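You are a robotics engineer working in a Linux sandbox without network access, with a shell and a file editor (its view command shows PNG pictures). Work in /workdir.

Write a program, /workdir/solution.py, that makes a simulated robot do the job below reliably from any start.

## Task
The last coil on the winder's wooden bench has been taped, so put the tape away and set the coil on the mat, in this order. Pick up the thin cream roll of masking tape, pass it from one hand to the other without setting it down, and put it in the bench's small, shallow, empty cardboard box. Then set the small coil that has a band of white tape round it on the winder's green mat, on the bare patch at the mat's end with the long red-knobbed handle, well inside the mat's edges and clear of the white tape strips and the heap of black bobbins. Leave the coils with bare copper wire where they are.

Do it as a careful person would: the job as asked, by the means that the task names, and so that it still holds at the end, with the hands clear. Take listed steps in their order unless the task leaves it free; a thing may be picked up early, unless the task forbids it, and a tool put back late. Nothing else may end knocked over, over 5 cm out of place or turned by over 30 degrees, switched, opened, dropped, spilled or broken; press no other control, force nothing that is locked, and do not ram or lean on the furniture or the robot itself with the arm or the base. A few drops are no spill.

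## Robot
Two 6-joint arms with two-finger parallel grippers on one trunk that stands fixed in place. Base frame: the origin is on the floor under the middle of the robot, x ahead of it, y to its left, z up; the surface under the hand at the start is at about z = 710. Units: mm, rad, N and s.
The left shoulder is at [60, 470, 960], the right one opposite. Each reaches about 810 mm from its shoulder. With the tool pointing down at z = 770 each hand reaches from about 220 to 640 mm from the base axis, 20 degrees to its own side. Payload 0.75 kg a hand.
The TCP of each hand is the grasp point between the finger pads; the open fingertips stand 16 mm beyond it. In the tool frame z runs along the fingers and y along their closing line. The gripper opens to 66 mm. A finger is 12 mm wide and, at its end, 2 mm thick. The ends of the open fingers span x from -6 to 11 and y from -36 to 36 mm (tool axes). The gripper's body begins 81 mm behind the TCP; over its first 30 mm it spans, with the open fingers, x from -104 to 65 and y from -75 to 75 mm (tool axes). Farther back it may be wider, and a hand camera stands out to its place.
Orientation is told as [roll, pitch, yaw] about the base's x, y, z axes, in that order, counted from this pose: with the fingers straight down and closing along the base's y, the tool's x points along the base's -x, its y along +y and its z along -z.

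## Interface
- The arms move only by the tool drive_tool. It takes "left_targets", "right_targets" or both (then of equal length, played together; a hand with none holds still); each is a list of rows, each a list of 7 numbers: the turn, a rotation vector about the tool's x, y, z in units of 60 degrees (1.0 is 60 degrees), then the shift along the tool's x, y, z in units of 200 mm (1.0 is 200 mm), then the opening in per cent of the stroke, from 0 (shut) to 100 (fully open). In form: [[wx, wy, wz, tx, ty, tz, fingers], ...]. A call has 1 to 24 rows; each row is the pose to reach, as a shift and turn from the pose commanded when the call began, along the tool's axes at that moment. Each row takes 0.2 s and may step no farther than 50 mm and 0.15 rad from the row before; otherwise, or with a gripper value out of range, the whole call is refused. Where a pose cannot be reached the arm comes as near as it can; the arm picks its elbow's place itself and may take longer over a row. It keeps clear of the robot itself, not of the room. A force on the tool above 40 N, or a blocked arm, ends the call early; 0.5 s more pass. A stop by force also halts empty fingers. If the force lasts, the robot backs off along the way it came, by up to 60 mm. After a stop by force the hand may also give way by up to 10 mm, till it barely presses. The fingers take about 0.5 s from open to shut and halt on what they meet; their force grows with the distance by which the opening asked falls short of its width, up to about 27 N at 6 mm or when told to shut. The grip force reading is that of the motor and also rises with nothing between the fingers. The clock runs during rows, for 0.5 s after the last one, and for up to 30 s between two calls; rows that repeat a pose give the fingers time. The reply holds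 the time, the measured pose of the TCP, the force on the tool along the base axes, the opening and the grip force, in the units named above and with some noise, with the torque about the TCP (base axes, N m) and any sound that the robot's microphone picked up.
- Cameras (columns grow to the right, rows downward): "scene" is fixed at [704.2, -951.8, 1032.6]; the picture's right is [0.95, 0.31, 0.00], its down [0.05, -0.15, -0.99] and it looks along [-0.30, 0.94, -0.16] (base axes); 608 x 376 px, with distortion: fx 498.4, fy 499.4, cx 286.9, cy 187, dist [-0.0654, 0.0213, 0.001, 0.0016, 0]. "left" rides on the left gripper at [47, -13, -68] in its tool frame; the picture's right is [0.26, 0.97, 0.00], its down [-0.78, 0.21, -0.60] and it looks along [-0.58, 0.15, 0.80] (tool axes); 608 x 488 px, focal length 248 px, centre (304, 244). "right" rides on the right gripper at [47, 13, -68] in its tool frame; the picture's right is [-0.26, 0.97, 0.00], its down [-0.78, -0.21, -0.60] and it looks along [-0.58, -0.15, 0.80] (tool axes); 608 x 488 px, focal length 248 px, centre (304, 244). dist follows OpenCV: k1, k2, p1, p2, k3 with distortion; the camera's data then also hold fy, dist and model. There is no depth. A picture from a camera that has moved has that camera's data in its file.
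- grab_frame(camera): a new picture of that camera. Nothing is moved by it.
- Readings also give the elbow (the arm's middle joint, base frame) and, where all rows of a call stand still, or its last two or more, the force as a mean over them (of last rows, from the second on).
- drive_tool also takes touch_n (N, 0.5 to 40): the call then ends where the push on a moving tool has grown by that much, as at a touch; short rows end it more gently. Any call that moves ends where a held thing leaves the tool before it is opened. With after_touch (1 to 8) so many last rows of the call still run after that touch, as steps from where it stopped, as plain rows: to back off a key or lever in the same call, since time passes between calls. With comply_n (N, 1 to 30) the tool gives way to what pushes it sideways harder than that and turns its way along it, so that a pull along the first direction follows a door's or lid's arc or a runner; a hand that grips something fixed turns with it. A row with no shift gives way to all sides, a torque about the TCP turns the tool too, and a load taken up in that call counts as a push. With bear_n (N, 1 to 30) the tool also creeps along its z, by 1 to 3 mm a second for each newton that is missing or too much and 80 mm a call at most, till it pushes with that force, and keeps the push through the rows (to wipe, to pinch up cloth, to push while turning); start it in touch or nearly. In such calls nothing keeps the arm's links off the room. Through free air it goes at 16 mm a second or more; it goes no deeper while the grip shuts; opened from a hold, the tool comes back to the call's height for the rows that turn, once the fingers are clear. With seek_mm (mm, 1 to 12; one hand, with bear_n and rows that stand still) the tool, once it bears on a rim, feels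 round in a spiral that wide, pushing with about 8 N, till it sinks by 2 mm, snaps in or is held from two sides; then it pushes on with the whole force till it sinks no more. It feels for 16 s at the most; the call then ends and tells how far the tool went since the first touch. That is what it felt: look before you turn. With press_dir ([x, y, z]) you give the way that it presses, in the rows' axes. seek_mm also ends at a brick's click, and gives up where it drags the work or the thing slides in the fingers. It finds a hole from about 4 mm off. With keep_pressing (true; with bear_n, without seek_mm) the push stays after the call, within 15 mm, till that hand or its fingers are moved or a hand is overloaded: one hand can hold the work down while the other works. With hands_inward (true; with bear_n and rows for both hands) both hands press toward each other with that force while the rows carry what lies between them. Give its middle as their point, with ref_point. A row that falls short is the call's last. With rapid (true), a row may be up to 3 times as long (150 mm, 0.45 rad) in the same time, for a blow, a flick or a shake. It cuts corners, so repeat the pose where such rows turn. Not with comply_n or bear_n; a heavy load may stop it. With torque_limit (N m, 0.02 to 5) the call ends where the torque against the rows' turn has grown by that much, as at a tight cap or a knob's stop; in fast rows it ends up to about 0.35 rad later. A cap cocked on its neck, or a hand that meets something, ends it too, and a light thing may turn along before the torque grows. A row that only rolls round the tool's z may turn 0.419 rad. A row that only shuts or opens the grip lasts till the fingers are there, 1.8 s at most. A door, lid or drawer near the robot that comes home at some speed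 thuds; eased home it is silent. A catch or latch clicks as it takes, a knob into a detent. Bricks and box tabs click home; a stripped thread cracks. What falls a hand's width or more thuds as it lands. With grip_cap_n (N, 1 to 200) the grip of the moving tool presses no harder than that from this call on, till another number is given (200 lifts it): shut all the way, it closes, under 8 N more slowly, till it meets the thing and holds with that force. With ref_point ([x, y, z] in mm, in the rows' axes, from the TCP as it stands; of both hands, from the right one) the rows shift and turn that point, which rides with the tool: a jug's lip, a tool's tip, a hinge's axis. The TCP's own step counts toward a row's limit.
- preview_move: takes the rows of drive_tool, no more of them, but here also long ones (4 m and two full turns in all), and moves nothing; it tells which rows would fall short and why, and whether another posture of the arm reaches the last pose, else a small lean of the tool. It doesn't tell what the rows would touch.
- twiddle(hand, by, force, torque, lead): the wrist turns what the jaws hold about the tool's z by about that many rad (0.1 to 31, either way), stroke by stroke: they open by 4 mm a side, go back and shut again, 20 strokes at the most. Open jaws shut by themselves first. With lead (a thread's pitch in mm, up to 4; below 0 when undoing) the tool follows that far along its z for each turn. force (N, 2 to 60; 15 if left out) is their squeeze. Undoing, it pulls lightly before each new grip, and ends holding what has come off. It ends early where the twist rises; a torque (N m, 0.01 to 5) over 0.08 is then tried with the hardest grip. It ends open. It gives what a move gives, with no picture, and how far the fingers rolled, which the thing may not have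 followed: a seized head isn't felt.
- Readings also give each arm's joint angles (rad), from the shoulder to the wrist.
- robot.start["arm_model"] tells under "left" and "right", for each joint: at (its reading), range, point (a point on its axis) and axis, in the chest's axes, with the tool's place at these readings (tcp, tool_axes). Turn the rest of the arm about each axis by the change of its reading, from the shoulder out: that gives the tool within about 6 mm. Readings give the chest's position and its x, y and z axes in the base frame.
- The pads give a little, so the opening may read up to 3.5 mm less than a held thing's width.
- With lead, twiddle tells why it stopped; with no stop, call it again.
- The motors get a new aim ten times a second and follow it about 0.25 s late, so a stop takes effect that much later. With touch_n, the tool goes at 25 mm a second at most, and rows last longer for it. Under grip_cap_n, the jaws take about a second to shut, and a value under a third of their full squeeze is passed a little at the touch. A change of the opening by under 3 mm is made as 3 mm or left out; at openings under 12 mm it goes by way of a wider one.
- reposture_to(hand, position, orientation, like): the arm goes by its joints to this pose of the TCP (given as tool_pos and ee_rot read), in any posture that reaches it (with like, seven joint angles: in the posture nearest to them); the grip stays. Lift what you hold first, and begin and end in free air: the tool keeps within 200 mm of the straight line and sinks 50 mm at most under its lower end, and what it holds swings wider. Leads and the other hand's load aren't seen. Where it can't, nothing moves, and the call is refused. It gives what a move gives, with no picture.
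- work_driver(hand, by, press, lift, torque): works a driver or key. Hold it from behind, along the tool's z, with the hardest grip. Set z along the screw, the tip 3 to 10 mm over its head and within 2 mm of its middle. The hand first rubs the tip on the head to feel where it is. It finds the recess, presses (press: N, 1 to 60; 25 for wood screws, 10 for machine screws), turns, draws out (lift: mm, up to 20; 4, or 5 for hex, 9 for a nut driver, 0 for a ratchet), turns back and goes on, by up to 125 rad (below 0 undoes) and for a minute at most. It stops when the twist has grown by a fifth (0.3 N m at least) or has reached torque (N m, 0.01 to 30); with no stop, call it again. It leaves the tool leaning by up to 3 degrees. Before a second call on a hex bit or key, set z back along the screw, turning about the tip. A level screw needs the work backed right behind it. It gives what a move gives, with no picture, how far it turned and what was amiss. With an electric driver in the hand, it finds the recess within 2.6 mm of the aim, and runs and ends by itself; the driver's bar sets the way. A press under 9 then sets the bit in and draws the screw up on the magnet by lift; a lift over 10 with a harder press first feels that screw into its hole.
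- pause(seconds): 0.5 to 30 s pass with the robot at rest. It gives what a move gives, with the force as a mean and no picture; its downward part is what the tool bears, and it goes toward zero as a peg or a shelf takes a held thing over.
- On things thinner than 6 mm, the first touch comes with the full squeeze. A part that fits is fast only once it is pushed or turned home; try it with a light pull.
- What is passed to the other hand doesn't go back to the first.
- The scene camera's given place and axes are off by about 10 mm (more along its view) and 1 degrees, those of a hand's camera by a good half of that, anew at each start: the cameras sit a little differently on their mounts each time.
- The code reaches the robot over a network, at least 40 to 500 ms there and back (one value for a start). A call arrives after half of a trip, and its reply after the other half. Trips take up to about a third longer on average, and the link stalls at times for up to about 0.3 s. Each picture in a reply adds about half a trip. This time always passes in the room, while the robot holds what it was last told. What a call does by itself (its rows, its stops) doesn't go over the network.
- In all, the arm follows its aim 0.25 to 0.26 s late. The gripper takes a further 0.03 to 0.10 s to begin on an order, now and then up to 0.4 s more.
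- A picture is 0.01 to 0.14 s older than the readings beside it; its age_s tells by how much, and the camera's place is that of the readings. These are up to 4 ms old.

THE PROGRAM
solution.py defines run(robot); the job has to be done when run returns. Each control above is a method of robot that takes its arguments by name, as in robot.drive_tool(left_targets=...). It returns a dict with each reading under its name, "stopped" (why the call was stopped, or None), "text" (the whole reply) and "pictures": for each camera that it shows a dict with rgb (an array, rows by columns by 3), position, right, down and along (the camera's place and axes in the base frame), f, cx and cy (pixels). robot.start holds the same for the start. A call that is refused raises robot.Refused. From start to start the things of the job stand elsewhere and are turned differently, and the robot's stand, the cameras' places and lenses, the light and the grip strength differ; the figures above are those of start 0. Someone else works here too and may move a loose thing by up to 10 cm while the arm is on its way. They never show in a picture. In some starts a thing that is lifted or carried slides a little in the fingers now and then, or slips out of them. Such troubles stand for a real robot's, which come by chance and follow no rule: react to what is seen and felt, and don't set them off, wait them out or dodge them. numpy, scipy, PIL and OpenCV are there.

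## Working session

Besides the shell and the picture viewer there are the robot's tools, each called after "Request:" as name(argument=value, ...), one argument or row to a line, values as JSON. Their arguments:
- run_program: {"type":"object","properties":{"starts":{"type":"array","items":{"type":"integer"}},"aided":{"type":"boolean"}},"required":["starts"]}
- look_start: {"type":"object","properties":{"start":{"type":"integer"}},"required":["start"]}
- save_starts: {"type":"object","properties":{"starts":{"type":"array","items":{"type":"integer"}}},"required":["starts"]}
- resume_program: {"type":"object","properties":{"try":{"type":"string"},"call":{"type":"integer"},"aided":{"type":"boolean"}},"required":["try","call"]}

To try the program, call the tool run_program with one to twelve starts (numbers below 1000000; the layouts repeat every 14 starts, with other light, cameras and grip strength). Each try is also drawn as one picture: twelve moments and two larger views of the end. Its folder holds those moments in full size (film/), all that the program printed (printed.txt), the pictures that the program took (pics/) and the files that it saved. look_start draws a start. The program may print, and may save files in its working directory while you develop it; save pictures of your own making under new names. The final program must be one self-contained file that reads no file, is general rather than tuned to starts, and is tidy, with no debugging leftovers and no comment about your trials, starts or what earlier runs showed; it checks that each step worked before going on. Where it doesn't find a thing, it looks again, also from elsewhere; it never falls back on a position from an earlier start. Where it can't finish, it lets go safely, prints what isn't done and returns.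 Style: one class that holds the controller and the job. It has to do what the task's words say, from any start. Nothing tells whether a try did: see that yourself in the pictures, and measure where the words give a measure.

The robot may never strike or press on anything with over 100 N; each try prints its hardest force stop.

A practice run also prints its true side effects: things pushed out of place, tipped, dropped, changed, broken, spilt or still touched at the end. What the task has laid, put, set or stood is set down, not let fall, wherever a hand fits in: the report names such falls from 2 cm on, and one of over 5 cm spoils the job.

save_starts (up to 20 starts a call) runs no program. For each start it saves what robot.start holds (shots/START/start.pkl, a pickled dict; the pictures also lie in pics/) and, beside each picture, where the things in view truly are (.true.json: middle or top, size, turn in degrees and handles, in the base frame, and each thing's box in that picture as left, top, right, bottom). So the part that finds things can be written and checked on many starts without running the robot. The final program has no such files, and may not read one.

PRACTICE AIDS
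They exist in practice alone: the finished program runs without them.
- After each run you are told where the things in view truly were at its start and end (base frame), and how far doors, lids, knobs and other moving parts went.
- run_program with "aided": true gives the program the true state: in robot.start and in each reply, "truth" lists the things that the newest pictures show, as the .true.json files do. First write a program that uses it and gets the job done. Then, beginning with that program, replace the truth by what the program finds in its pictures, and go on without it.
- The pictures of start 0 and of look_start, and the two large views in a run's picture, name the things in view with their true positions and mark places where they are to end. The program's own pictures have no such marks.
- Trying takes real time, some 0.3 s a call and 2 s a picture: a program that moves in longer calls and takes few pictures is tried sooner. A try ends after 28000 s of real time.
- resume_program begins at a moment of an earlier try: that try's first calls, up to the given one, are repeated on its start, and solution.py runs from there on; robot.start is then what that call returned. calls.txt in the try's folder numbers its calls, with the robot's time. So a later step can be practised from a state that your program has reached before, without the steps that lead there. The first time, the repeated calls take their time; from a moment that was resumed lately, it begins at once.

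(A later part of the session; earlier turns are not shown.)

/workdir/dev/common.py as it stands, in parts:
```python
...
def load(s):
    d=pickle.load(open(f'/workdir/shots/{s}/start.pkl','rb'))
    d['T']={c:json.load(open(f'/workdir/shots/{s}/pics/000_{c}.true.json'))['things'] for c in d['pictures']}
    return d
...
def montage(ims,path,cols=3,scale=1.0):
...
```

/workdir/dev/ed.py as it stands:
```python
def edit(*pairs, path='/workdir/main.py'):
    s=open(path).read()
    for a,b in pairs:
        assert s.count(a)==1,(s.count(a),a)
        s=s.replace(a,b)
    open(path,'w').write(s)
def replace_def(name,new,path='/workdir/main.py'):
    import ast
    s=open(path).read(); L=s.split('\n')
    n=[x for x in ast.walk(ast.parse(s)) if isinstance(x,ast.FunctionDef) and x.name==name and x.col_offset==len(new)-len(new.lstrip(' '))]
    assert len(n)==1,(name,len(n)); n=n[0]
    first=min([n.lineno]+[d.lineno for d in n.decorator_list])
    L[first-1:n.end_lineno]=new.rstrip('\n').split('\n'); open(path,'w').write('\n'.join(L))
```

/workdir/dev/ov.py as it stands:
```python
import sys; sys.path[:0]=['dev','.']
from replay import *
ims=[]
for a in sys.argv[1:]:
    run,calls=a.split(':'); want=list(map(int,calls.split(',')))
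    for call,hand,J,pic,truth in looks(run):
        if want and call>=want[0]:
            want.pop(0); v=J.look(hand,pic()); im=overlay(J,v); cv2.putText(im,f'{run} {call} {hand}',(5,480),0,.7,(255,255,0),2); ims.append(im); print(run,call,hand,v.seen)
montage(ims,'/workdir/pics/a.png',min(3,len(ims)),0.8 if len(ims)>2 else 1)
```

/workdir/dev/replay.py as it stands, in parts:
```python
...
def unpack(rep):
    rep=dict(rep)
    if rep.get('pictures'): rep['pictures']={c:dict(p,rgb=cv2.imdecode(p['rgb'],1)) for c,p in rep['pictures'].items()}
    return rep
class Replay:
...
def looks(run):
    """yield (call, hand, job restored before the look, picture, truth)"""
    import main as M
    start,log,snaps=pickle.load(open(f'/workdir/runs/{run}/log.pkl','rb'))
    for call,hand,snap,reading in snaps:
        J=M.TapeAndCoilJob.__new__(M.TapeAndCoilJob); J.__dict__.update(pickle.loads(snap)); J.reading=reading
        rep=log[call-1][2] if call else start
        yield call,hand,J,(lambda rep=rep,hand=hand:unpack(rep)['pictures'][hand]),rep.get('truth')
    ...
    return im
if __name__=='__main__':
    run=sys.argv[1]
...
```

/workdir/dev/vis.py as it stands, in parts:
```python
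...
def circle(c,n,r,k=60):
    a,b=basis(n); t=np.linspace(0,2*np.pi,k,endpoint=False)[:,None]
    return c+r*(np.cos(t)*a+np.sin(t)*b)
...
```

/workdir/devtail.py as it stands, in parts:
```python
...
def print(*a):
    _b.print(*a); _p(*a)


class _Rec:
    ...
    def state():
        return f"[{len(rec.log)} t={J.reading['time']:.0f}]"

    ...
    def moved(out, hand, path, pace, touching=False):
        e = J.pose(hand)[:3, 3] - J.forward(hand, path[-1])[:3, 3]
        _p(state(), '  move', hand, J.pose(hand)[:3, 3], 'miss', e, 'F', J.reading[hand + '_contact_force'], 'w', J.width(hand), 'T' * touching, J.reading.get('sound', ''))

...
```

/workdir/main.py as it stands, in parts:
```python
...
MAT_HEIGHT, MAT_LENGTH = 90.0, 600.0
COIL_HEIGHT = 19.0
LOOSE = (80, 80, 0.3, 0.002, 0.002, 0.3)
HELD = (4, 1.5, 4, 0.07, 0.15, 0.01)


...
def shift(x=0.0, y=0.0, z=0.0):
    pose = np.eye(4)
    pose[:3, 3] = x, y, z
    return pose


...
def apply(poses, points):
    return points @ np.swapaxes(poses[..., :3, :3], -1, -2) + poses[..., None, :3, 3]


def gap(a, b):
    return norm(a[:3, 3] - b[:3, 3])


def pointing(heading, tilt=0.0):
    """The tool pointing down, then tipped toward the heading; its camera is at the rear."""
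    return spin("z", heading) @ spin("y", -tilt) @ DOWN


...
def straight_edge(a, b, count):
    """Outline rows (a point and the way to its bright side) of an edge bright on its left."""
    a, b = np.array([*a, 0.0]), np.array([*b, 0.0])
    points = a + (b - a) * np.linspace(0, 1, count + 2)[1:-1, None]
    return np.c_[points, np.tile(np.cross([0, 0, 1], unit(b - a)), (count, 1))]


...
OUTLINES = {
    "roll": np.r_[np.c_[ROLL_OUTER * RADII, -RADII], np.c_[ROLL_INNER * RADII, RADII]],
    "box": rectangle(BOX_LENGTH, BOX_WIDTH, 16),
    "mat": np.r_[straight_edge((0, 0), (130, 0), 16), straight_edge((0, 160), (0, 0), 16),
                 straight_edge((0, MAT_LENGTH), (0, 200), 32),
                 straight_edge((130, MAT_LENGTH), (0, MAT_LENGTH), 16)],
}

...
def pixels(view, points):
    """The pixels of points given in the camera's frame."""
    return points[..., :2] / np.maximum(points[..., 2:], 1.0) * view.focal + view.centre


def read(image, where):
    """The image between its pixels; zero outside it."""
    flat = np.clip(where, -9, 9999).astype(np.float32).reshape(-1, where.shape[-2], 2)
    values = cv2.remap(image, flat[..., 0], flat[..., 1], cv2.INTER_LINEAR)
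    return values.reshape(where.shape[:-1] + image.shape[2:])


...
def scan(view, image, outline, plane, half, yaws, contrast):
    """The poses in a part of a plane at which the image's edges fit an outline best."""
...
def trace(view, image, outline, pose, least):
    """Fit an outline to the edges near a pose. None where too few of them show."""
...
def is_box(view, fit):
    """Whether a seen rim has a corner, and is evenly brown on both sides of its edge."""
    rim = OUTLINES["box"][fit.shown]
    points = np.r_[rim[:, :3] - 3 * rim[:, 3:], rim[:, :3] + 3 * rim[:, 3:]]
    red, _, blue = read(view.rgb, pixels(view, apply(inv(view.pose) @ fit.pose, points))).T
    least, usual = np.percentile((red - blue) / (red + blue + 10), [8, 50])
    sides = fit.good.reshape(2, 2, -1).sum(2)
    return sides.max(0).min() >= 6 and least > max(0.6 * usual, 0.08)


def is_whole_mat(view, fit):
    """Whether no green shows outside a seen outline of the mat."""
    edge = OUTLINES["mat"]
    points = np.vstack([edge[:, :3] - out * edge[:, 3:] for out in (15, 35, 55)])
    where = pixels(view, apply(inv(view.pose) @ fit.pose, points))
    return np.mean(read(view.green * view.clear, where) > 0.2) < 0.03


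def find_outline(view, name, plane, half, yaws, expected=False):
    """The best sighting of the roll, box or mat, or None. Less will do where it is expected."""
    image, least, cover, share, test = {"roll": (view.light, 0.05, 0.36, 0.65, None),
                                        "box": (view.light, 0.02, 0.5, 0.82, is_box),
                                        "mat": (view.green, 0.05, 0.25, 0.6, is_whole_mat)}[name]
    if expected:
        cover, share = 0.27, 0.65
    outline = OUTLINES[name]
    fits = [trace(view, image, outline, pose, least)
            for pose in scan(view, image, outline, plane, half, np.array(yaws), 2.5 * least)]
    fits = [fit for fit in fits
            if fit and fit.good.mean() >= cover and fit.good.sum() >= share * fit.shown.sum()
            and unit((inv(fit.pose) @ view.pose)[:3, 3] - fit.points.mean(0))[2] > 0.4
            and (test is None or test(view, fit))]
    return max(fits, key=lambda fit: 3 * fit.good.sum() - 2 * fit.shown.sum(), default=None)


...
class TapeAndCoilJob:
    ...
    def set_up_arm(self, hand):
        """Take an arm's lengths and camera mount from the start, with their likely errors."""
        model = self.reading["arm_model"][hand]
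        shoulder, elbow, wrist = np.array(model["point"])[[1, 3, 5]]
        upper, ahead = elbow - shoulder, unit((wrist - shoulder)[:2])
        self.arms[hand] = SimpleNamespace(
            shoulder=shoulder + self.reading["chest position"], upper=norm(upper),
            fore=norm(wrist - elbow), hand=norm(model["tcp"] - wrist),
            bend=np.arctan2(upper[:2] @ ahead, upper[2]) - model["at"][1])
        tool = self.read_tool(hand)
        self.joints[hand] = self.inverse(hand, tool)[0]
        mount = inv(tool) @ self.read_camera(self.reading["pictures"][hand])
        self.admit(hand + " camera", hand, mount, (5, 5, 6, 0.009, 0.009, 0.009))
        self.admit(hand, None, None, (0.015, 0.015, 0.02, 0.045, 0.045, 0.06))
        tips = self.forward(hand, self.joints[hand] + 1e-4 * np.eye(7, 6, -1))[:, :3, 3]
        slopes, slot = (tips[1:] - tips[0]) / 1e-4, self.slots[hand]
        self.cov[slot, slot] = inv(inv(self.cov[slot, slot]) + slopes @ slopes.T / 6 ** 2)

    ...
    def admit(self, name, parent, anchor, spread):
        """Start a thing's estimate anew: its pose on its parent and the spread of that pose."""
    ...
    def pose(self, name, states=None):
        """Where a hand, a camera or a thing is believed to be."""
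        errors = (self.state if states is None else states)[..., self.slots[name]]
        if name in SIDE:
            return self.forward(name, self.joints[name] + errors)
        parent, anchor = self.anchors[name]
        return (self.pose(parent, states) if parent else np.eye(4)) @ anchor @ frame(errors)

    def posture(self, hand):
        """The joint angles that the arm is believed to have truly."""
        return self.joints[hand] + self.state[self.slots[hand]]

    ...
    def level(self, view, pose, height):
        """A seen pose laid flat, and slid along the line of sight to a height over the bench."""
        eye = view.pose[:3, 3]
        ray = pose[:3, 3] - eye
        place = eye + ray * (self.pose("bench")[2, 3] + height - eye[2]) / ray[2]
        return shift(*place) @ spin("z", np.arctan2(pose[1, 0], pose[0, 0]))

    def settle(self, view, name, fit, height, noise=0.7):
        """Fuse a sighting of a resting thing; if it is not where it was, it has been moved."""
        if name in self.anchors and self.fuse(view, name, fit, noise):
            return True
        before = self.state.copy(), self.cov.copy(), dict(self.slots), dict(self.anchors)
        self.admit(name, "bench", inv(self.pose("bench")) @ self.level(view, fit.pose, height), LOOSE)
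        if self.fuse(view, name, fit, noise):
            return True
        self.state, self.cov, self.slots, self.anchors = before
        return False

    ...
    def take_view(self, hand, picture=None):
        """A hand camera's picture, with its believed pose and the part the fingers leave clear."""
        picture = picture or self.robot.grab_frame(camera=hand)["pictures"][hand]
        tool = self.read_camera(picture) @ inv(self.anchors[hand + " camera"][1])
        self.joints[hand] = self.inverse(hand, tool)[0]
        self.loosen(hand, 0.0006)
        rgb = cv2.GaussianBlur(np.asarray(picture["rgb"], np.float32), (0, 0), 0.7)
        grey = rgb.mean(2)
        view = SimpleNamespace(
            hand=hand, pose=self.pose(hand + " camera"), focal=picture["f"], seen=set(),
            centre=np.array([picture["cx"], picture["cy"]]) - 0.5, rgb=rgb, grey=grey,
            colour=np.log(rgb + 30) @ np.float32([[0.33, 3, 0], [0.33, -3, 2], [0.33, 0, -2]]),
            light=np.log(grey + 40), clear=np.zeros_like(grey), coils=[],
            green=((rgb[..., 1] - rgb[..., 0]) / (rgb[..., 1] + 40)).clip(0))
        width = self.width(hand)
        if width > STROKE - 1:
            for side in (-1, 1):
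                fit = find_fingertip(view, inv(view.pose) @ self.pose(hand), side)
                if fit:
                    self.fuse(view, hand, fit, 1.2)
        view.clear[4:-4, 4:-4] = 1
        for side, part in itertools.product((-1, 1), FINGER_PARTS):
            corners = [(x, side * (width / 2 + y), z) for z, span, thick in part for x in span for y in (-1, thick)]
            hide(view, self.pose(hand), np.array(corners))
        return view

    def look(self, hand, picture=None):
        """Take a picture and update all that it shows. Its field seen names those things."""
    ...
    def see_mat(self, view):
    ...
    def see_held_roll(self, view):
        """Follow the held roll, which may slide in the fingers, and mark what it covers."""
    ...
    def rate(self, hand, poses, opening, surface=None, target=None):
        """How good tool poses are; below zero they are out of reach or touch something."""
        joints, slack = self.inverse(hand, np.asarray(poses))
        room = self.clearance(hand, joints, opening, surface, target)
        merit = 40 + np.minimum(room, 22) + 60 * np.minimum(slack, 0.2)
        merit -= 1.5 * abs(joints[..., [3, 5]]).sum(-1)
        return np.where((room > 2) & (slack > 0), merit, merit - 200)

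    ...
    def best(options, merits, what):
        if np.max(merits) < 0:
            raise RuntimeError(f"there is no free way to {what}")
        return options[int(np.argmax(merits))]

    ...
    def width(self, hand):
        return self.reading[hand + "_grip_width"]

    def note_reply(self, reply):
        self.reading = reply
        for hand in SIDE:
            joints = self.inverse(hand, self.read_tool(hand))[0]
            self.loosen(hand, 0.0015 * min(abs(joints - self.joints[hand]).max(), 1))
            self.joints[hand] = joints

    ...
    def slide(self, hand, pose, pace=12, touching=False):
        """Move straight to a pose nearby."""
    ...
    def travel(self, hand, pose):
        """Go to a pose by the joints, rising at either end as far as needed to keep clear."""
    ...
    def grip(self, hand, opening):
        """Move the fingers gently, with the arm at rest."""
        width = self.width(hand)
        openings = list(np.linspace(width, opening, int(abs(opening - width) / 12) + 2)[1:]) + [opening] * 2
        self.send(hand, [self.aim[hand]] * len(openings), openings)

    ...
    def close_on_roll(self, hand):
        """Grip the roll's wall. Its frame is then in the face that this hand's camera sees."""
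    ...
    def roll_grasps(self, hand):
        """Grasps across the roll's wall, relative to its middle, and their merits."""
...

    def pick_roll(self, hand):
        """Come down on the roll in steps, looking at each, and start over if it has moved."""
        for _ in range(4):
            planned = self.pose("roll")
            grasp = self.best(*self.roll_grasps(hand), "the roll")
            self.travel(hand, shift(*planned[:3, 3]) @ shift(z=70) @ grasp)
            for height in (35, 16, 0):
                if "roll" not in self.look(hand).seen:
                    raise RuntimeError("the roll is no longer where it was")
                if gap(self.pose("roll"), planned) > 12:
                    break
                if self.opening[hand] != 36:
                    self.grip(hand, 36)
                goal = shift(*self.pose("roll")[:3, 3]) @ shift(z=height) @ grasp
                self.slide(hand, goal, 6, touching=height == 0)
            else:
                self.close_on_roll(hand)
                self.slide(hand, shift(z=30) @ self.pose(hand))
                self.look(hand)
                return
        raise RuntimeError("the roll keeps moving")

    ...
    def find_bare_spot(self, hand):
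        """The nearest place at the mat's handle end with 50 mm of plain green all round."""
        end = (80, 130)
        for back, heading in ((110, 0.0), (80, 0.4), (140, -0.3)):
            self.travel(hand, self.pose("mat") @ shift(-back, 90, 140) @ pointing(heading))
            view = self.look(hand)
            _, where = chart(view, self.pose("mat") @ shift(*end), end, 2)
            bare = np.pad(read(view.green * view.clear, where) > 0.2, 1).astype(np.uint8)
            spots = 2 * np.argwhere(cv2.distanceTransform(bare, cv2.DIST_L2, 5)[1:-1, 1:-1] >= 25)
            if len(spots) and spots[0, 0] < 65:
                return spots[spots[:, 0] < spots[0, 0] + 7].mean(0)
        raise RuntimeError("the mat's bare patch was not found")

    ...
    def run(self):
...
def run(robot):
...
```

View /workdir/pics/a.png

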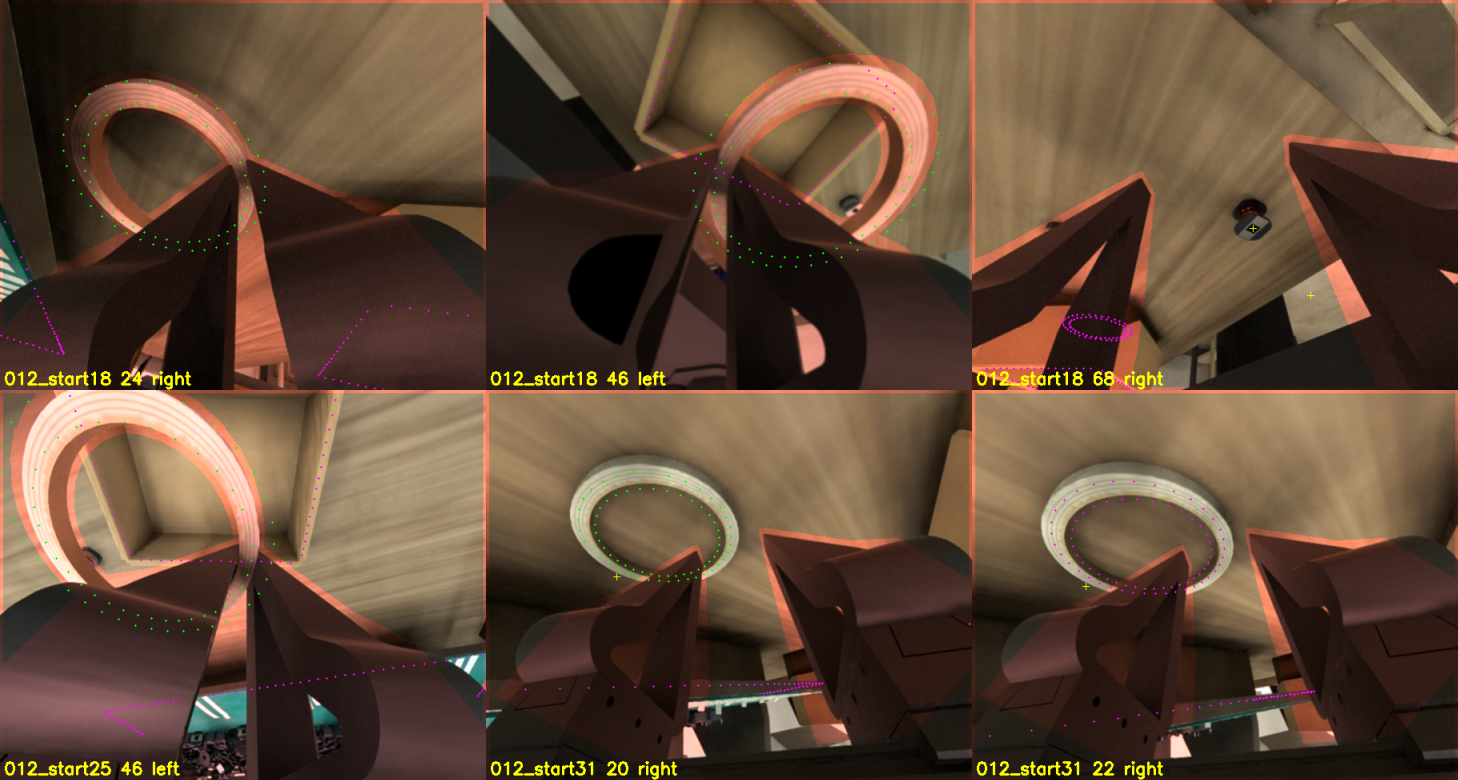

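```bash
cd /workdir && cat > dev/t_box.py <<'E'
import sys,time; sys.path[:0]=['dev','.']
from replay import *
import main as M
from numpy.linalg import inv
name=sys.argv[2]
for call,hand,J,pic,truth in looks(sys.argv[1]):
    if call in map(int,sys.argv[3:]):
        v=J.take_view(hand,pic()); O=M.OUTLINES[name]
        if 'roll' in J.load.values(): J.see_held_roll(v)
        J.see_mat(v)
        img,least,half,yaws={'box':(v.light,.02,(10,10),np.zeros(1)),'roll':(v.light,.05,(10,10),np.zeros(1)),'mat':(v.green,.05,(60,60),np.linspace(-.1,.1,21))}[name]
        print(call,hand,'expected',J.pose(name)[:3,3])
        for p in M.scan(v,img,O,J.pose(name),half,yaws,2.5*least)+[J.pose(name)]:
            f=M.trace(v,img,O,p,least)
            if f: print('  ',f.good.reshape(4 if name=='box' else 2,-1).sum(1),f.shown.sum(),f.pose[:3,3],f.pose[:2,2],np.degrees(np.arctan2(f.pose[1,0],f.pose[0,0])).round(),M.is_box(v,f) if name=='box' else M.is_whole_mat(v,f) if name=='mat' else '')
E
python dev/t_box.py 012_start18 box 46 55;  python dev/t_box.py 012_start25 box 46; python dev/t_box.py 012_start31 roll 11 15 17 20 22; sed -n '1,15p' runs/012_start31/trace.txt | grep look | cut -c1-150;  sed -n '29,45p' runs/012_start31/trace.txt | grep look | cut -c1-150; python dev/ov.py 012_start31:7,15,17
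```

```text
46 left expected [320.35 -30.26 779.64]
   [11  5 11  3] 31 [320.62 -29.29 781.96] [ 0.   -0.01] 124.0 False
   [11  5 11  3] 31 [320.6  -29.28 781.96] [ 0.   -0.01] 124.0 False
   [12  4 10  0] 30 [312.62 -34.16 781.3 ] [-0.01  0.  ] 124.0 False
   [11  3 10  1] 30 [323.24 -24.88 779.03] [-0.04  0.05] 124.0 False
   [11  5 11  3] 31 [320.63 -29.28 781.98] [ 0.   -0.01] 124.0 False
55 left expected [320.62 -30.25 779.84]
   [11  8  2  0] 21 [320.07 -29.81 780.11] [0. 0.] 124.0 True
   [11  8  2  0] 21 [319.96 -29.63 779.88] [-0.  0.] 124.0 True
   [11  2  1  0] 18 [310.49 -32.58 783.44] [0.04 0.18] 128.0 False
   [8 9 0 0] 24 [327.83 -40.72 779.27] [0.   0.01] 124.0 True
   [11  8  2  0] 21 [320.1  -29.92 780.27] [ 0. -0.] 124.0 True
46 left expected [283.98 -31.18 781.14]
   [14  5 11  0] 32 [282.56 -32.78 781.49] [0. 0.] 72.0 False
   [12  3 10  0] 32 [273.7  -31.42 782.76] [-0.01 -0.04] 72.0 False
   [ 7  5 11  0] 32 [283.8  -32.79 780.52] [0.02 0.02] 71.0 False
   [ 5  0 12  3] 35 [287.26 -36.79 782.33] [ 0.01 -0.05] 71.0 False
   [14  5 11  0] 32 [282.56 -32.78 781.49] [0. 0.] 72.0 False
11 left expected [510.37 -13.96 718.  ]
   [36 35] 72 [510.5  -16.7  720.98] [-0.01 -0.  ] -10.0 
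   [36 35] 72 [510.35 -16.52 721.3 ] [-0. -0.] -10.0 
   [36 35] 72 [510.3  -16.49 721.37] [-0. -0.] -10.0 
   [36 35] 72 [510.76 -16.98 720.42] [-0.01 -0.  ] -10.0 
   [36 35] 72 [510.33 -16.5  721.34] [-0. -0.] -10.0 
15 right expected [512.49 -17.78 718.31]
   [36 36] 72 [512.56 -32.29 728.55] [-0.06 -0.01] -9.0 
   [12 14] 72 [513.13 -30.9  721.54] [ 0.09 -0.08] -9.0 
   [36 36] 72 [512.55 -32.29 728.56] [-0.06 -0.01] -9.0 
   [15 10] 72 [516.78 -26.76 713.06] [-0.02 -0.23] -9.0 
   [ 8 17] 72 [517.43 -26.25 713.59] [-0.05 -0.19] -9.0 
17 right expected [509.76 -32.98 716.51]
   [36 36] 72 [504.   -35.54 725.11] [-0.02 -0.  ] -29.0 
   [19 18] 72 [505.37 -33.07 723.8 ] [-0.02  0.06] -29.0 
   [36 36] 72 [504.05 -35.54 725.06] [-0.02 -0.01] -29.0 
   [36 36] 72 [504.   -35.54 725.11] [-0.02 -0.  ] -29.0 
   [36 36] 72 [504.   -35.54 725.11] [-0.02 -0.  ] -29.0 
20 right expected [508.83 -33.57 715.96]
   [28 28] 57 [503.74 -36.06 725.28] [-0.01 -0.01] -30.0 
   [28 28] 57 [503.73 -36.06 725.29] [-0.01 -0.01] -30.0 
   [26 27] 57 [503.73 -36.07 725.26] [-0.01 -0.01] -30.0 
   [13  9] 59 [507.57 -30.52 713.96] [ 0.06 -0.14] -29.0 
   [28 28] 57 [503.74 -36.06 725.29] [-0.01 -0.01] -30.0 
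22 right expected [510.73 -32.95 715.33]
   [27 27] 55 [503.01 -36.09 723.74] [-0. -0.] -2.0 
   [18 12] 54 [503.84 -36.06 722.61] [-0.02  0.  ] -2.0 
   [14  9] 57 [506.66 -30.51 713.67] [ 0.06 -0.12] -2.0 
   [13  9] 55 [510.56 -35.79 713.37] [-0.09  0.09] -2.0 
   [27 27] 55 [503.01 -36.09 723.74] [-0. -0.] -2.0 
[0 t=0]   look right ['mat', 'roll'] roll[-6.8 15.4  1.6] mat[-1.  17.1  1.6] z711.6  c[ 323.8 -185.2]0.83/0.5/0 c[ 220.1 -317.2]0.82/0.5/0
[0 t=0]   look left ['box', 'mat', 'roll'] roll[2.6 8.  2.7] box[2.9 4.5 2.7] mat[0.7 8.6 2.7] z712.7  c[ 330.8 -181. ]0.82/0.0/2
[5 t=9]   look right ['mat'] roll[1.9 6.6 2.4] box[2.4 3.4 2.4] mat[1.5 5.9 2.4] z712.4  c[ 327.8 -193.1]0.83/0.5/0 c[ 222.9 -322.1]0.60/0.5/0
[7 t=14]   look right ['mat', 'roll'] roll[ 6.1 19.3 -0.6] box[ 4.3  9.9 -0.7] mat[13.9 11.2 -0.7] z709.3  c[ 332.8 -186.5]0.70/0.5/0
[9 t=19]   look left ['box'] roll[ 4.6 19.2 -1.5] box[ 3.  11.  -1.5] mat[12.8 11.1 -1.6] z708.5 
[11 t=23]   look left ['box', 'mat', 'roll'] roll[ 9.5 11.2  0.3] box[7.4 6.6 0.2] mat[16.4  5.  -0. ] z710.1 
[27 t=58]   look right ['mat'] box[ 2.1  1.6 -2.6] mat[ 3.1 -4.9 -2.8] z707.4  c[ 317.6 -194.1]0.82/0.5/0 c[ 204.9 -329.6]0.66/0.5/0
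[29 t=63]   look right ['roll'] roll[ 0.2 -1.8 -2.4] box[ 2.1  1.6 -2.4] mat[ 2.7 -5.  -2.7] z707.6  c[ 320.3 -200.7]0.78/0.5/0
[32 t=74]   look right ['roll'] roll[ 1.9 -1.5  0.7] box[3.1 2.  0.7] mat[ 4.4 -5.   0.4] z710.7 
[35 t=80]   look right ['roll'] roll[-0.5 -2.8  2.1] box[3.1 2.6 1.9] mat[ 4.5 -3.9  1.7] z711.9 
[37 t=82]   look right ['roll'] roll[-0.9 -2.7  4.9] box[3.  2.9 4.6] mat[ 4.2 -3.6  4.4] z714.6 
012_start31 7 right {'mat', 'roll'}
012_start31 15 right {'roll'}
012_start31 17 right {'roll'}
```

View /workdir/pics/a.png

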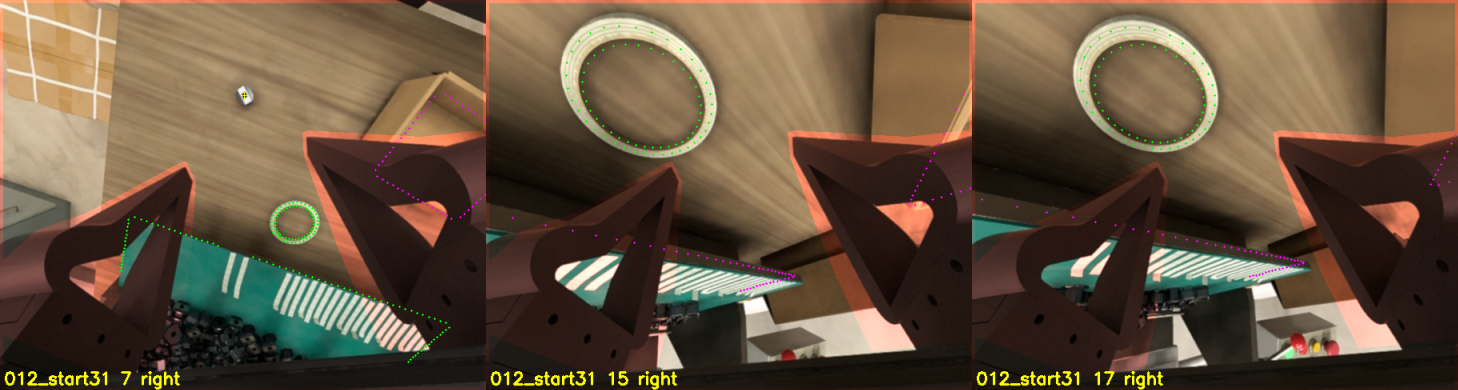

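```bash
cd /workdir && python - <<'E'
import sys; sys.path[:0]=['dev']
from ed import *
edit(
("LOOSE = (80, 80, 0.3, 0.002, 0.002, 0.3)\nHELD = (4, 1.5, 4, 0.07, 0.15, 0.01)\n","HELD = (4, 1.5, 4, 0.07, 0.15, 0.01)  # The spread of a thing's pose in the fingers.\n"),
('''        self.admit(name, "bench", inv(self.pose("bench")) @ self.level(view, fit.pose, height), LOOSE)
''','''        spread = (80, 80, 0.3, 0.002, 0.002, 0.3 if name in ("box", "mat") else 0.002)
        self.admit(name, "bench", inv(self.pose("bench")) @ self.level(view, fit.pose, height), spread)
'''),
("sides.max(0).min() >= 6","sides.sum(0).min() >= 4"))
E
cat > dev/t_filt.py <<'E'
import sys; sys.path[:0]=['dev','.']
from replay import *
import main as M
from multiprocessing import Pool
cv2.setNumThreads(1)
np.set_printoptions(precision=0,linewidth=200)
def go(run):
    R=Replay(run.split('/')[-1]); J=M.TapeAndCoilJob(R); o=[run[-11:]]; tr=None
    f=J.fuse
    def fuse(view,name,fit,noise=.7):
        ok=f(view,name,fit,noise)
        miss=((M.pixels(view,M.apply(np.linalg.inv(view.pose)@J.pose(name),fit.points))-fit.found)*fit.normals).sum(-1); r=np.sqrt((miss**2).mean())
        if not ok or r>1.5*noise: o.append(f"<{name}{'' if ok else ' REJ'} {r:.1f}>")
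        return ok
    J.fuse=fuse
    for h in ('right','left'): J.look(h,R.start['pictures'][h])
    for i,(n,k,rep) in enumerate(R.log):
        if isinstance(rep,str): continue
        if n=='grab_frame':
            v=J.look(k['camera'],unpack(rep)['pictures'][k['camera']])
            t=[x for x in rep.get('truth',[]) if 'masking' in x['name']]
            if t and 'roll' in v.seen: o.append(f"{i+1}{(J.pose('roll')[:3,3]-t[0]['centre']-[0,0,4]).round().astype(int)}".replace(' ',',').replace(',,',','))
        else:
            J.note_reply(rep)
            if min(J.width('left'),J.width('right'))<20: break
    return ' '.join(o)+f" q{1000*J.state[J.slots['right']]} cam{J.state[J.slots['right camera']]*[1,1,1,1000,1000,1000]}"
if __name__=='__main__':
    for s in Pool(4).map(go,sys.argv[1:]): print(s)
E
nproc; OMP_NUM_THREADS=1 python dev/t_filt.py runs/012_*
```

```text
2
012_start14 7[-4,4,3] <mat REJ 18.3> 11[-2,3,4] 14[-4,1,2] 17[-5,1,1] 19[-5,1,1] q[ -7.  -4.   2.  18.  15. -49.] cam[ 6. -2. -2. 11.  3. 17.]
012_start15 8[-1,4,1] 12[-4,7,1] 16[-5,6,2] 19[-6,5,1] 21[-5,5,1] q[  8.  -1.  -1.  11.   8. -11.] cam[  5.  -2. -16.   4.  -1.   2.]
012_start16 8[5,4,3] 12[5,3,2] 15[5,3,3] 18[5,4,3] 20[5,3,3] q[ -7.  -8.   6.  35. -39.   0.] cam[ 5. -1. -2. -3.  5.  5.]
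012_start18 7[-3,4,3] 11[,1,-2,3] 15[,0,-3,0] 18[-1,-3,0] 20[-1,-4,0] q[-12.   2.  -1.   7.  34. -13.] cam[-1. -3.  4. -5.  1. -1.]
012_start19 6[,5,-1,1] 8[6,0,2] 15[2,4,1] 18[2,4,1] 20[2,4,1] q[ -0.  -5.   2.  31. -30.  -1.] cam[ 1.  5. 12. -3.  1. -6.]
012_start20 8[-2,0,1] <mat REJ 17.2> 15[-3,1,2] 18[-3,1,1] 20[-2,1,1] q[ 13.  -3.   5. -35.   3.   8.] cam[ 2.  4. -6.  3. -8.  3.]
012_start21 5[-1,5,2] 7[0,2,1] 11[0,1,2] 14[0,0,2] 17[-1,0,3] 19[-1,0,2] q[-25.  -7.   2.  63.  11.  31.] cam[ 4. -1. -0.  4.  8. -8.]
012_start22 6[-6,0,0] 8[-8,-1,0] 17[-8,0,0] 20[-8,0,0] 22[-8,0,0] q[-24.   2.  -1.  44.  59. -14.] cam[-2.  1. -6.  9. -8.  9.]
012_start23 8[3,1,1] 12[4,0,1] 17[,3,-1,1] 20[,3,-1,2] 22[,3,-1,1] q[ -4.  -2.  -3.  10.  -6. -32.] cam[ -0.  -2. -11.  -6.   1.   5.]
012_start25 6[2,3,0] 8[4,2,1] 17[2,3,2] 20[2,3,1] 22[2,3,1] q[ 19.   2.  -8. -22. -14.  46.] cam[-1. -2. -1.  3.  0.  8.]
012_start27 7[-2,1,2] 11[-7,5,0] 15[-7,5,-1] 18[-7,5,0] 20[-7,5,-1] q[ 33.   5.   4. -40. -17. -66.] cam[-2.  1.  4. -0. -3. -3.]
012_start31 7[,1,17,7] 11[5,9,6] 15[-3,-2,7] 17[-4,-2,7] 20[-4,-3,5] 22[-4,-3,4] <mat REJ 7.6> 29[-5,-3,4] 32[-5,-3,5] 35[-5,-3,4] 37[-5,-3,4] q[ -1.  -6.  -0. -23.  46.  39.] cam[ -3.   7. -14.  14.  10.   1.]
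```

```bash
cd /workdir && cat > dev/t_m7.py <<'E'
import sys; sys.path[:0]=['dev','.']
from replay import *
import main as M
ims=[]
for a in sys.argv[1:]:
  run,calls=a.split(':')
  for call,hand,J,pic,truth in looks(run):
    if call in map(int,calls.split(',')):
        fits=[]; f=J.fuse
        def fuse(view,name,fit,noise=.7):
            b=J.pose(hand)[:3,3]; ok=f(view,name,fit,noise); fits.append(fit); print(run,call,name,ok,len(fit.points),J.pose(hand)[:3,3]-b,J.pose('roll')[:3,3]); return ok
        J.fuse=fuse; p=pic(); v=J.look(hand,p); im=p['rgb'].copy()
        for fit in fits:
            for q in fit.found: cv2.circle(im,tuple(np.round(q).astype(int).tolist()),1,(255,0,0),-1)
        ims.append(im)
montage(ims,'pics/a.png',2,1.2)
E
python dev/t_m7.py 012_start31:7 012_start14:11
```

```text
012_start31 7 right True 21 [0.07 0.05 0.02] [504.91 -22.44 720.38]
012_start31 7 right True 21 [ 0.01 -0.08  0.02] [504.82 -22.53 720.37]
012_start31 7 mat True 21 [ 1.68 -0.25  5.81] [510.64 -11.86 720.73]
012_start31 7 roll True 72 [-0.08 -1.27  1.76] [509.06  -9.73 717.38]
012_start14 11 left True 21 [-0.01  0.04 -0.01] [ 545.53 -197.53  721.02]
012_start14 11 mat False 32 [0. 0. 0.] [ 545.53 -197.53  721.02]
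012_start14 11 roll True 21 [ 0.34 -1.66  1.27] [ 547.88 -202.34  721.62]
012_start14 11 box True 45 [-1.77 -2.14  0.62] [ 548.87 -199.85  722.37]
```

View /workdir/pics/a.png

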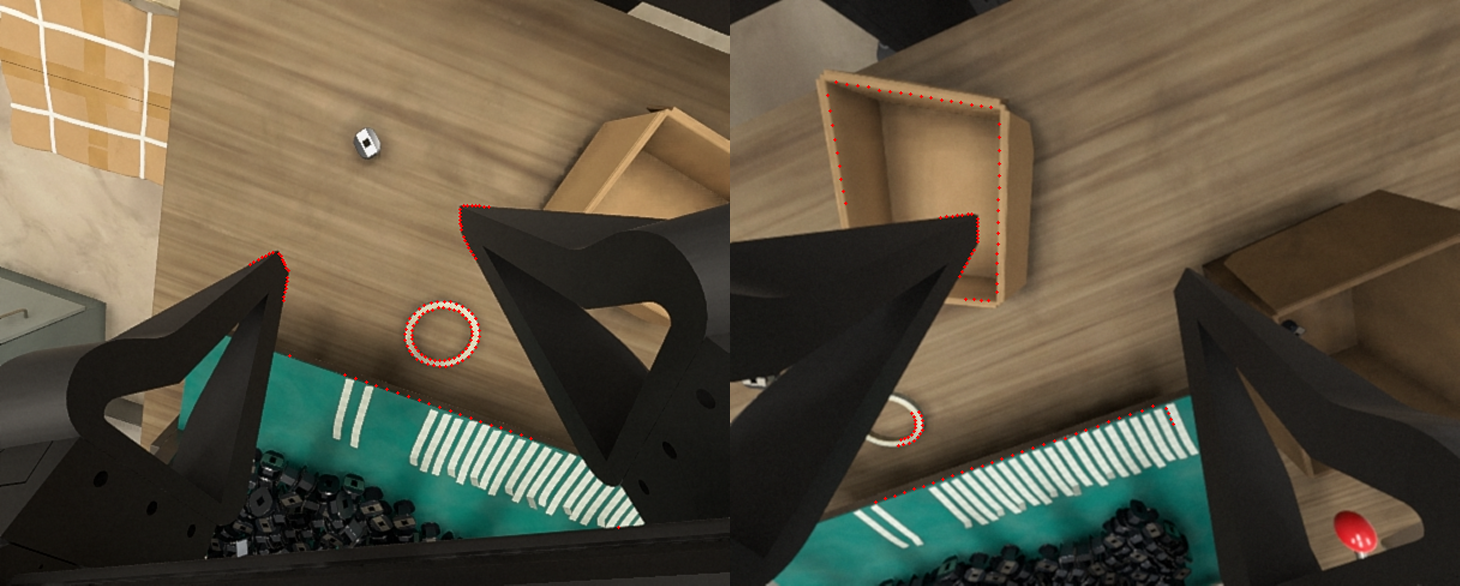

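```bash
cd /workdir && python - <<'E'
import sys; sys.path[:0]=['dev']
from ed import *
edit(
('''                 straight_edge((0, MAT_LENGTH), (0, 200), 32),
                 straight_edge((130, MAT_LENGTH), (0, MAT_LENGTH), 16)],
''','''                 straight_edge((0, MAT_LENGTH), (0, 200), 32)],
'''),
("mount, (5, 5, 6, 0.009","mount, (5, 5, 9, 0.009"),
('"mat": (view.green, 0.05, 0.25, 0.6, is_whole_mat)','"mat": (view.green, 0.05, 0.3, 0.6, is_mat_corner)'))
replace_def('is_whole_mat','''def is_mat_corner(view, fit):
    """Whether a seen outline includes the mat's end, with no more green beyond it."""
    end = OUTLINES["mat"][:16]
    points = np.vstack([end[:, :3] - out * end[:, 3:] for out in (10, 18, 35, 55)])
    where = pixels(view, apply(inv(view.pose) @ fit.pose, points))
    beyond = read(view.green, where)[read(view.clear, where) > 0.99]
    return fit.good[:16].sum() >= 5 and len(beyond) >= 16 and np.mean(beyond > 0.2) < 0.08
''')
E
sed -i 's/is_whole_mat/is_mat_corner/' dev/t_box.py
python - <<'E'
s=open('/workdir/dev/t_filt.py').read()
s=s.replace('''            t=[x for x''','''            if 'mat' in v.seen: o.append('m'+k['camera'][0])
            t=[x for x''').replace('''+f" q{1000''','''+' '.join(f" {n}{J.pose(n)[:2,3]-T[n]}" for n in ('box','mat'))#f" q{1000''').replace('''    f=J.fuse
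''','''    f=J.fuse; T={}
    for l in [(0,0,R.start)]+R.log:
        for x in l[2].get('truth',[]):
            if 'packing' in x['name']: T['box']=np.array(x['centre'][:2])
            if 'green mat' in x['name']: T['mat']=np.array(x['top'][:2])-[55,95]
''').replace("Pool(4)","Pool(2)").replace("if t and 'roll' in v.seen:","if t and 'roll' in v.seen and i<17:")
open('/workdir/dev/t_filt.py','w').write(s)
E
OMP_NUM_THREADS=1 python dev/t_filt.py runs/012_* runs/011_*
```

```text
012_start14 mr 7[-5,1,3] 11[-4,5,3] 14[-3,1,0] 17[-3,0,0] box[-1. -0.]  mat[-2. -0.]
012_start15 mr 8[0,1,1] 12[-1,5,2] 16[-3,4,2] box[-10.  -2.]  mat[-4.  4.]
012_start16 mr 8[4,2,3] ml 12[2,3,2] 15[4,4,2] box[4. 1.]  mat[2. 5.]
012_start18 mr 7[-2,4,3] 11[,1,-2,3] 15[,1,-3,0] box[2. 0.]  mat[-7. -4.]
012_start19 mr 6[,5,-1,1] 8[,6,-1,1] 15[2,3,1] box[0. 4.]  mat[1. 6.]
012_start20 mr mr 8[-3,1,2] <box 2.5> <box 1.9> 15[-3,0,1] box[1. 2.]  mat[-5.  2.]
012_start21 mr 5[-1,5,2] 7[0,2,1] 11[-1,2,1] 14[-1,2,2] 17[-2,1,2] box[-1.  3.]  mat[-5.  1.]
012_start22 mr 6[-7,0,1] mr 8[-9,-1,0] 17[-8,0,1] box[-7.  2.]  mat[-11.  -1.]
012_start23 mr mr 8[3,1,1] 12[3,1,0] 17[2,0,1] box[3. 2.]  mat[1. 0.]
012_start25 mr 6[3,2,1] 8[4,2,1] 17[3,2,2] box[-1.  1.]  mat[1. 4.]
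012_start27 mr 7[-2,0,2] 11[-6,4,0] 15[-6,4,0] box[-7.  1.]  mat[-6.  7.]
012_start31 mr 7[-3,2,1] 11[-2,-1,1] 15[-5,-4,1] 17[-5,-4,1] mr box[-3. -2.]  mat[-9. -4.]
011_start11 mr 6[2,2,2] 8[5,1,1] 15[4,2,2] box[1. 0.]  mat[1. 3.]
011_start12 mr 6[,6,-1,0] 8[8,1,1] 15[3,5,2] box[-3.  4.]  mat[2. 8.]
011_start13 mr 7[0,2,3] 9[-4,5,2] 11[-6,8,1] 15[-4,7,-1] box[-6.  4.]  mat[-4.  7.]
011_start17 mr 7[-7,4,0] 11[-1,-3,1] 15[-3,-5,0] box[ 0. -2.]  mat[-9. -6.]
/011_start4 mr 7[-2,2,3] 11[,2,-4,5] 14[,2,-4,3] 17[,2,-4,3] box[ 4. -1.]  mat[-4. -5.]
/011_start5 mr 5[4,1,1] 7[4,2,1] 11[2,4,2] 14[2,4,1] 17[2,4,1] box[-0.  4.]  mat[2. 7.]
/011_start6 mr 6[-1,1,2] mr 8[-3,0,1] <box 2.2> 15[-3,-1,1] box[2. 2.]  mat[-5. -1.]
/011_start7 mr 7[1,3,1] 14[0,3,1] 17[0,2,1] box[0. 4.]  mat[-4.  3.]
/011_start8 mr 6[-4,-1,-1] mr 8[-9,0,-1] 15[-8,-1,0] box[-6.  1.]  mat[-13.  -3.]
/011_start9 mr mr 8[4,0,0] 12[,6,-1,0] 16[,5,-2,1] box[6. 0.]  mat[ 1. -2.]
```

```bash
cd /workdir && python - <<'E'
import sys; sys.path[:0]=['dev']
from ed import *
replace_def('is_mat_corner','''def is_mat(view, fit):
    """Whether the mat's end, if it is among the seen edges, has no more green beyond it."""
    end = OUTLINES["mat"][:16]
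    points = np.vstack([end[:, :3] - out * end[:, 3:] for out in (10, 18, 35, 55)])
    where = pixels(view, apply(inv(view.pose) @ fit.pose, points))
    beyond = read(view.green, where)[read(view.clear, where) > 0.99]
    return not fit.good[:16].any() or len(beyond) >= 16 and np.mean(beyond > 0.2) < 0.08
''')
edit(("0.3, 0.6, is_mat_corner)","0.25, 0.6, is_mat)"))
E
sed -i 's/is_mat_corner/is_mat/' dev/t_box.py
python dev/t_box.py 012_start14 mat 69 70 71;python dev/t_box.py 012_start22 mat 74 75 76; python dev/ov.py 012_start14:57,69 012_start22:74 012_start20:10,12,15
```

```text
70 right expected [ 593.42 -401.34  801.77]
   [16  0] 16 [ 595.88 -403.25  801.14] [-0.01  0.01] -0.0 False
   [16  0] 16 [ 595.38 -402.44  803.07] [-0.01  0.01] -1.0 False
   [16  0] 16 [ 596.31 -403.88  799.64] [-0.02  0.  ] -0.0 False
   [15  0] 16 [ 595.   -401.83  804.6 ] [-0.    0.02] -1.0 False
   [16  0] 16 [ 595.46 -402.55  802.76] [-0.02  0.01] -0.0 False
74 right expected [ 538.93 -402.03  798.87]
   [15  0] 16 [ 541.91 -404.79  797.85] [-0.02  0.  ] -0.0 False
   [15  0] 15 [ 541.31 -403.32  800.73] [-0.01  0.01] -0.0 False
   [15  0] 16 [ 542.2  -405.4   796.64] [-0.02 -0.01] -0.0 False
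   [15  0] 16 [ 541.23 -403.2   800.97] [-0.01  0.02] -0.0 False
   [15  0] 16 [ 541.42 -403.61  800.19] [-0.02  0.01] -0.0 False
012_start14 57 right {'mat'}
012_start14 70 right set()
012_start22 74 right set()
012_start20 10 left {'box'}
012_start20 12 left {'mat', 'box'}
012_start20 15 right {'roll'}
```

View /workdir/pics/a.png

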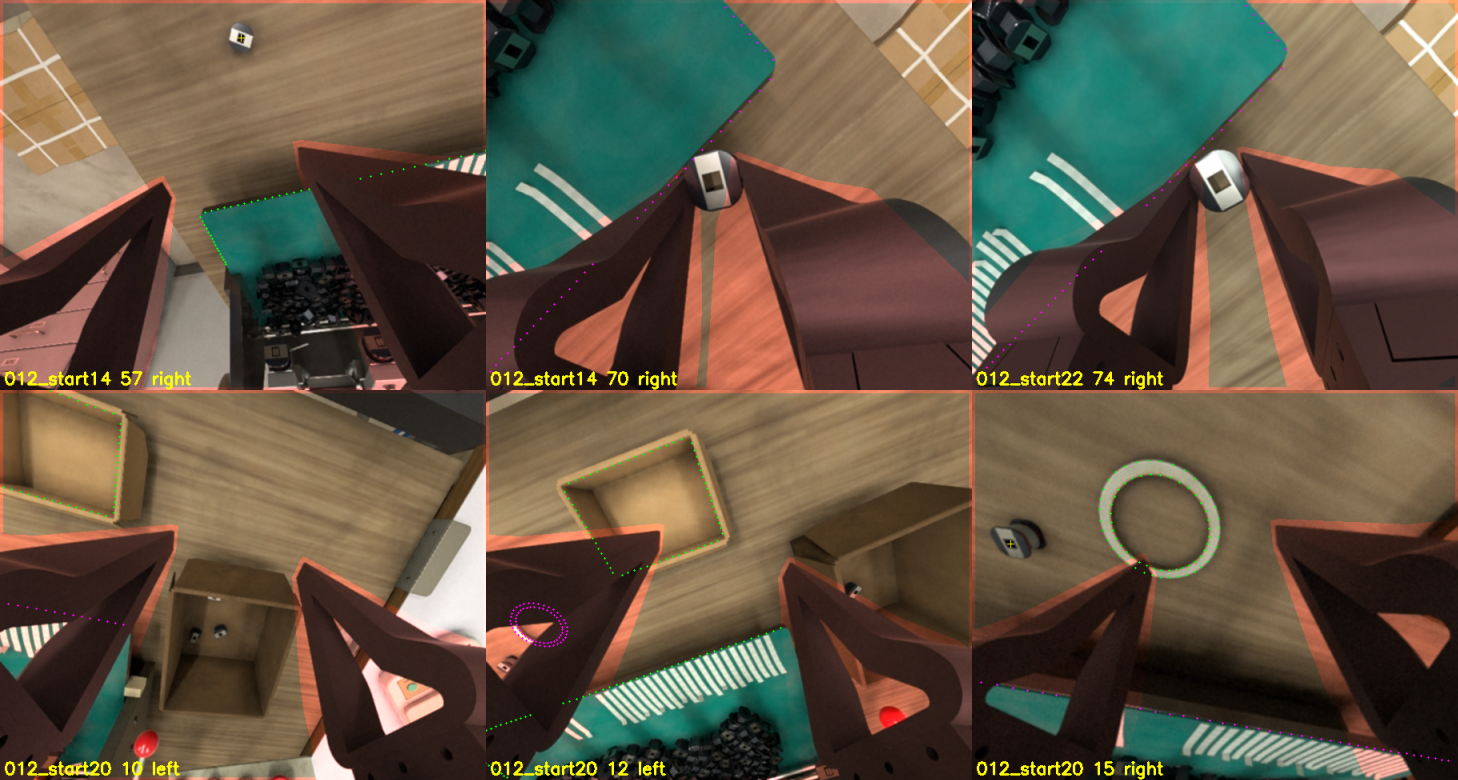

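```bash
cd /workdir && python - <<'E'
import sys; sys.path[:0]=['dev','.']
from replay import *
import main as M, glob
from numpy.linalg import inv
for run in sorted(glob.glob('runs/012_*'))[:7]:
    for call,hand,J,pic,truth in looks(run.split('/')[-1]):
        if J.load['right']=='coil':
            P=inv(J.pose('mat'))@J.pose('right')@M.DOWN; print(run,P[:3,3],np.arctan2(P[1,0],P[0,0]).round(2),np.arcsin(P[2,0]).round(2),J.posture('right'),end=' ')
            J.load['right']=None
            print(J.rate('right',[J.pose('mat')@M.shift(-b,y,z)@M.pointing(h,t) for b,y,z,h,t in ((50,90,110,2.4,0),(50,90,110,-2.4,0),(50,170,110,-1.6,0),(60,90,130,0,-.1),(110,90,140,0,0))],66))
E
```

```text
runs/012_start14 [-33.28  79.21  62.84] 2.62 -0.49 [ 0.44  0.53  1.57 -0.56  0.83 -1.84] [70.89 69.91 70.9  73.48 73.45]
runs/012_start15 [-32.89  76.67  62.43] 2.62 -0.5 [ 0.54  0.6   1.44 -0.55  0.92 -1.79] [71.02 65.95 59.92 73.33 73.3 ]
runs/012_start16 [-33.18  80.18  62.33] 2.88 -0.49 [ 0.59  0.65  1.34 -0.48  0.87 -2.03] [  64.28   61.46 -177.18 -144.68   73.19]
runs/012_start18 [-32.33  88.1   61.12] 2.62 -0.5 [ 0.68  0.58  1.48 -0.57  0.99 -1.61] [  71.23 -142.58   69.65   73.12   73.07]
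runs/012_start19 [-31.62  90.81  61.37] 2.62 -0.5 [ 0.69  0.61  1.42 -0.56  1.   -1.65] [71.2  58.67 64.22 73.15 73.1 ]
runs/012_start20 [-33.05  81.86  62.67] 2.62 -0.5 [ 0.5   0.41  1.77 -0.62  0.79 -1.71] [70.94 69.24 70.83 73.43 73.38]
runs/012_start21 [-29.36  82.24  64.6 ] 2.62 -0.5 [ 0.67  0.58  1.47 -0.57  0.98 -1.64] [71.21 58.   67.16 73.13 73.08]
```

```bash
cd /workdir && python - <<'E'
import sys; sys.path[:0]=['dev']
from ed import *
edit(("len(beyond) >= 16","len(beyond) >= 10"),
('''        for back, heading in ((110, 0.0), (80, 0.4), (140, -0.3)):
            self.travel(hand, self.pose("mat") @ shift(-back, 90, 140) @ pointing(heading))
''','''        for back, heading, tilt in ((45, 2.6, -0.5), (110, 0.0, 0.0), (90, 0.4, 0.0)):
            self.travel(hand, self.pose("mat") @ shift(-back, 90, 125) @ pointing(heading, tilt))
'''))
replace_def('pick_roll','''    def straddle_roll(self, hand):
        """Come down on the roll's wall, looking at each step; start over if it is moved."""
        for _ in range(4):
            planned = self.pose("roll")
            grasp = self.best(*self.roll_grasps(hand), "the roll")
            self.travel(hand, shift(*planned[:3, 3]) @ shift(z=70) @ grasp)
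            for height in (35, 16, 0):
                if "roll" not in self.look(hand).seen:
                    raise RuntimeError("the roll is no longer where it was")
                if gap(self.pose("roll"), planned) > 12:
                    break
                if self.opening[hand] != 36:
                    self.grip(hand, 36)
                goal = shift(*self.pose("roll")[:3, 3]) @ shift(z=height) @ grasp
                self.slide(hand, goal, 6, touching=height == 0)
            else:
                return goal
        raise RuntimeError("the roll keeps moving")

    def pick_roll(self, hand):
        """Grip the thin roll with the fingertips resting on the bench, and lift it."""
        goal = self.straddle_roll(hand)
        self.grip(hand, 18)
        self.slide(hand, shift(z=-3) @ goal, 3, touching=True)
        self.close_on_roll(hand)
        self.slide(hand, shift(z=30) @ self.pose(hand))
        self.look(hand)
''')
E
cat main.py devtail.py > solution.py && python -c "import solution"
```

```text
(no output)
```

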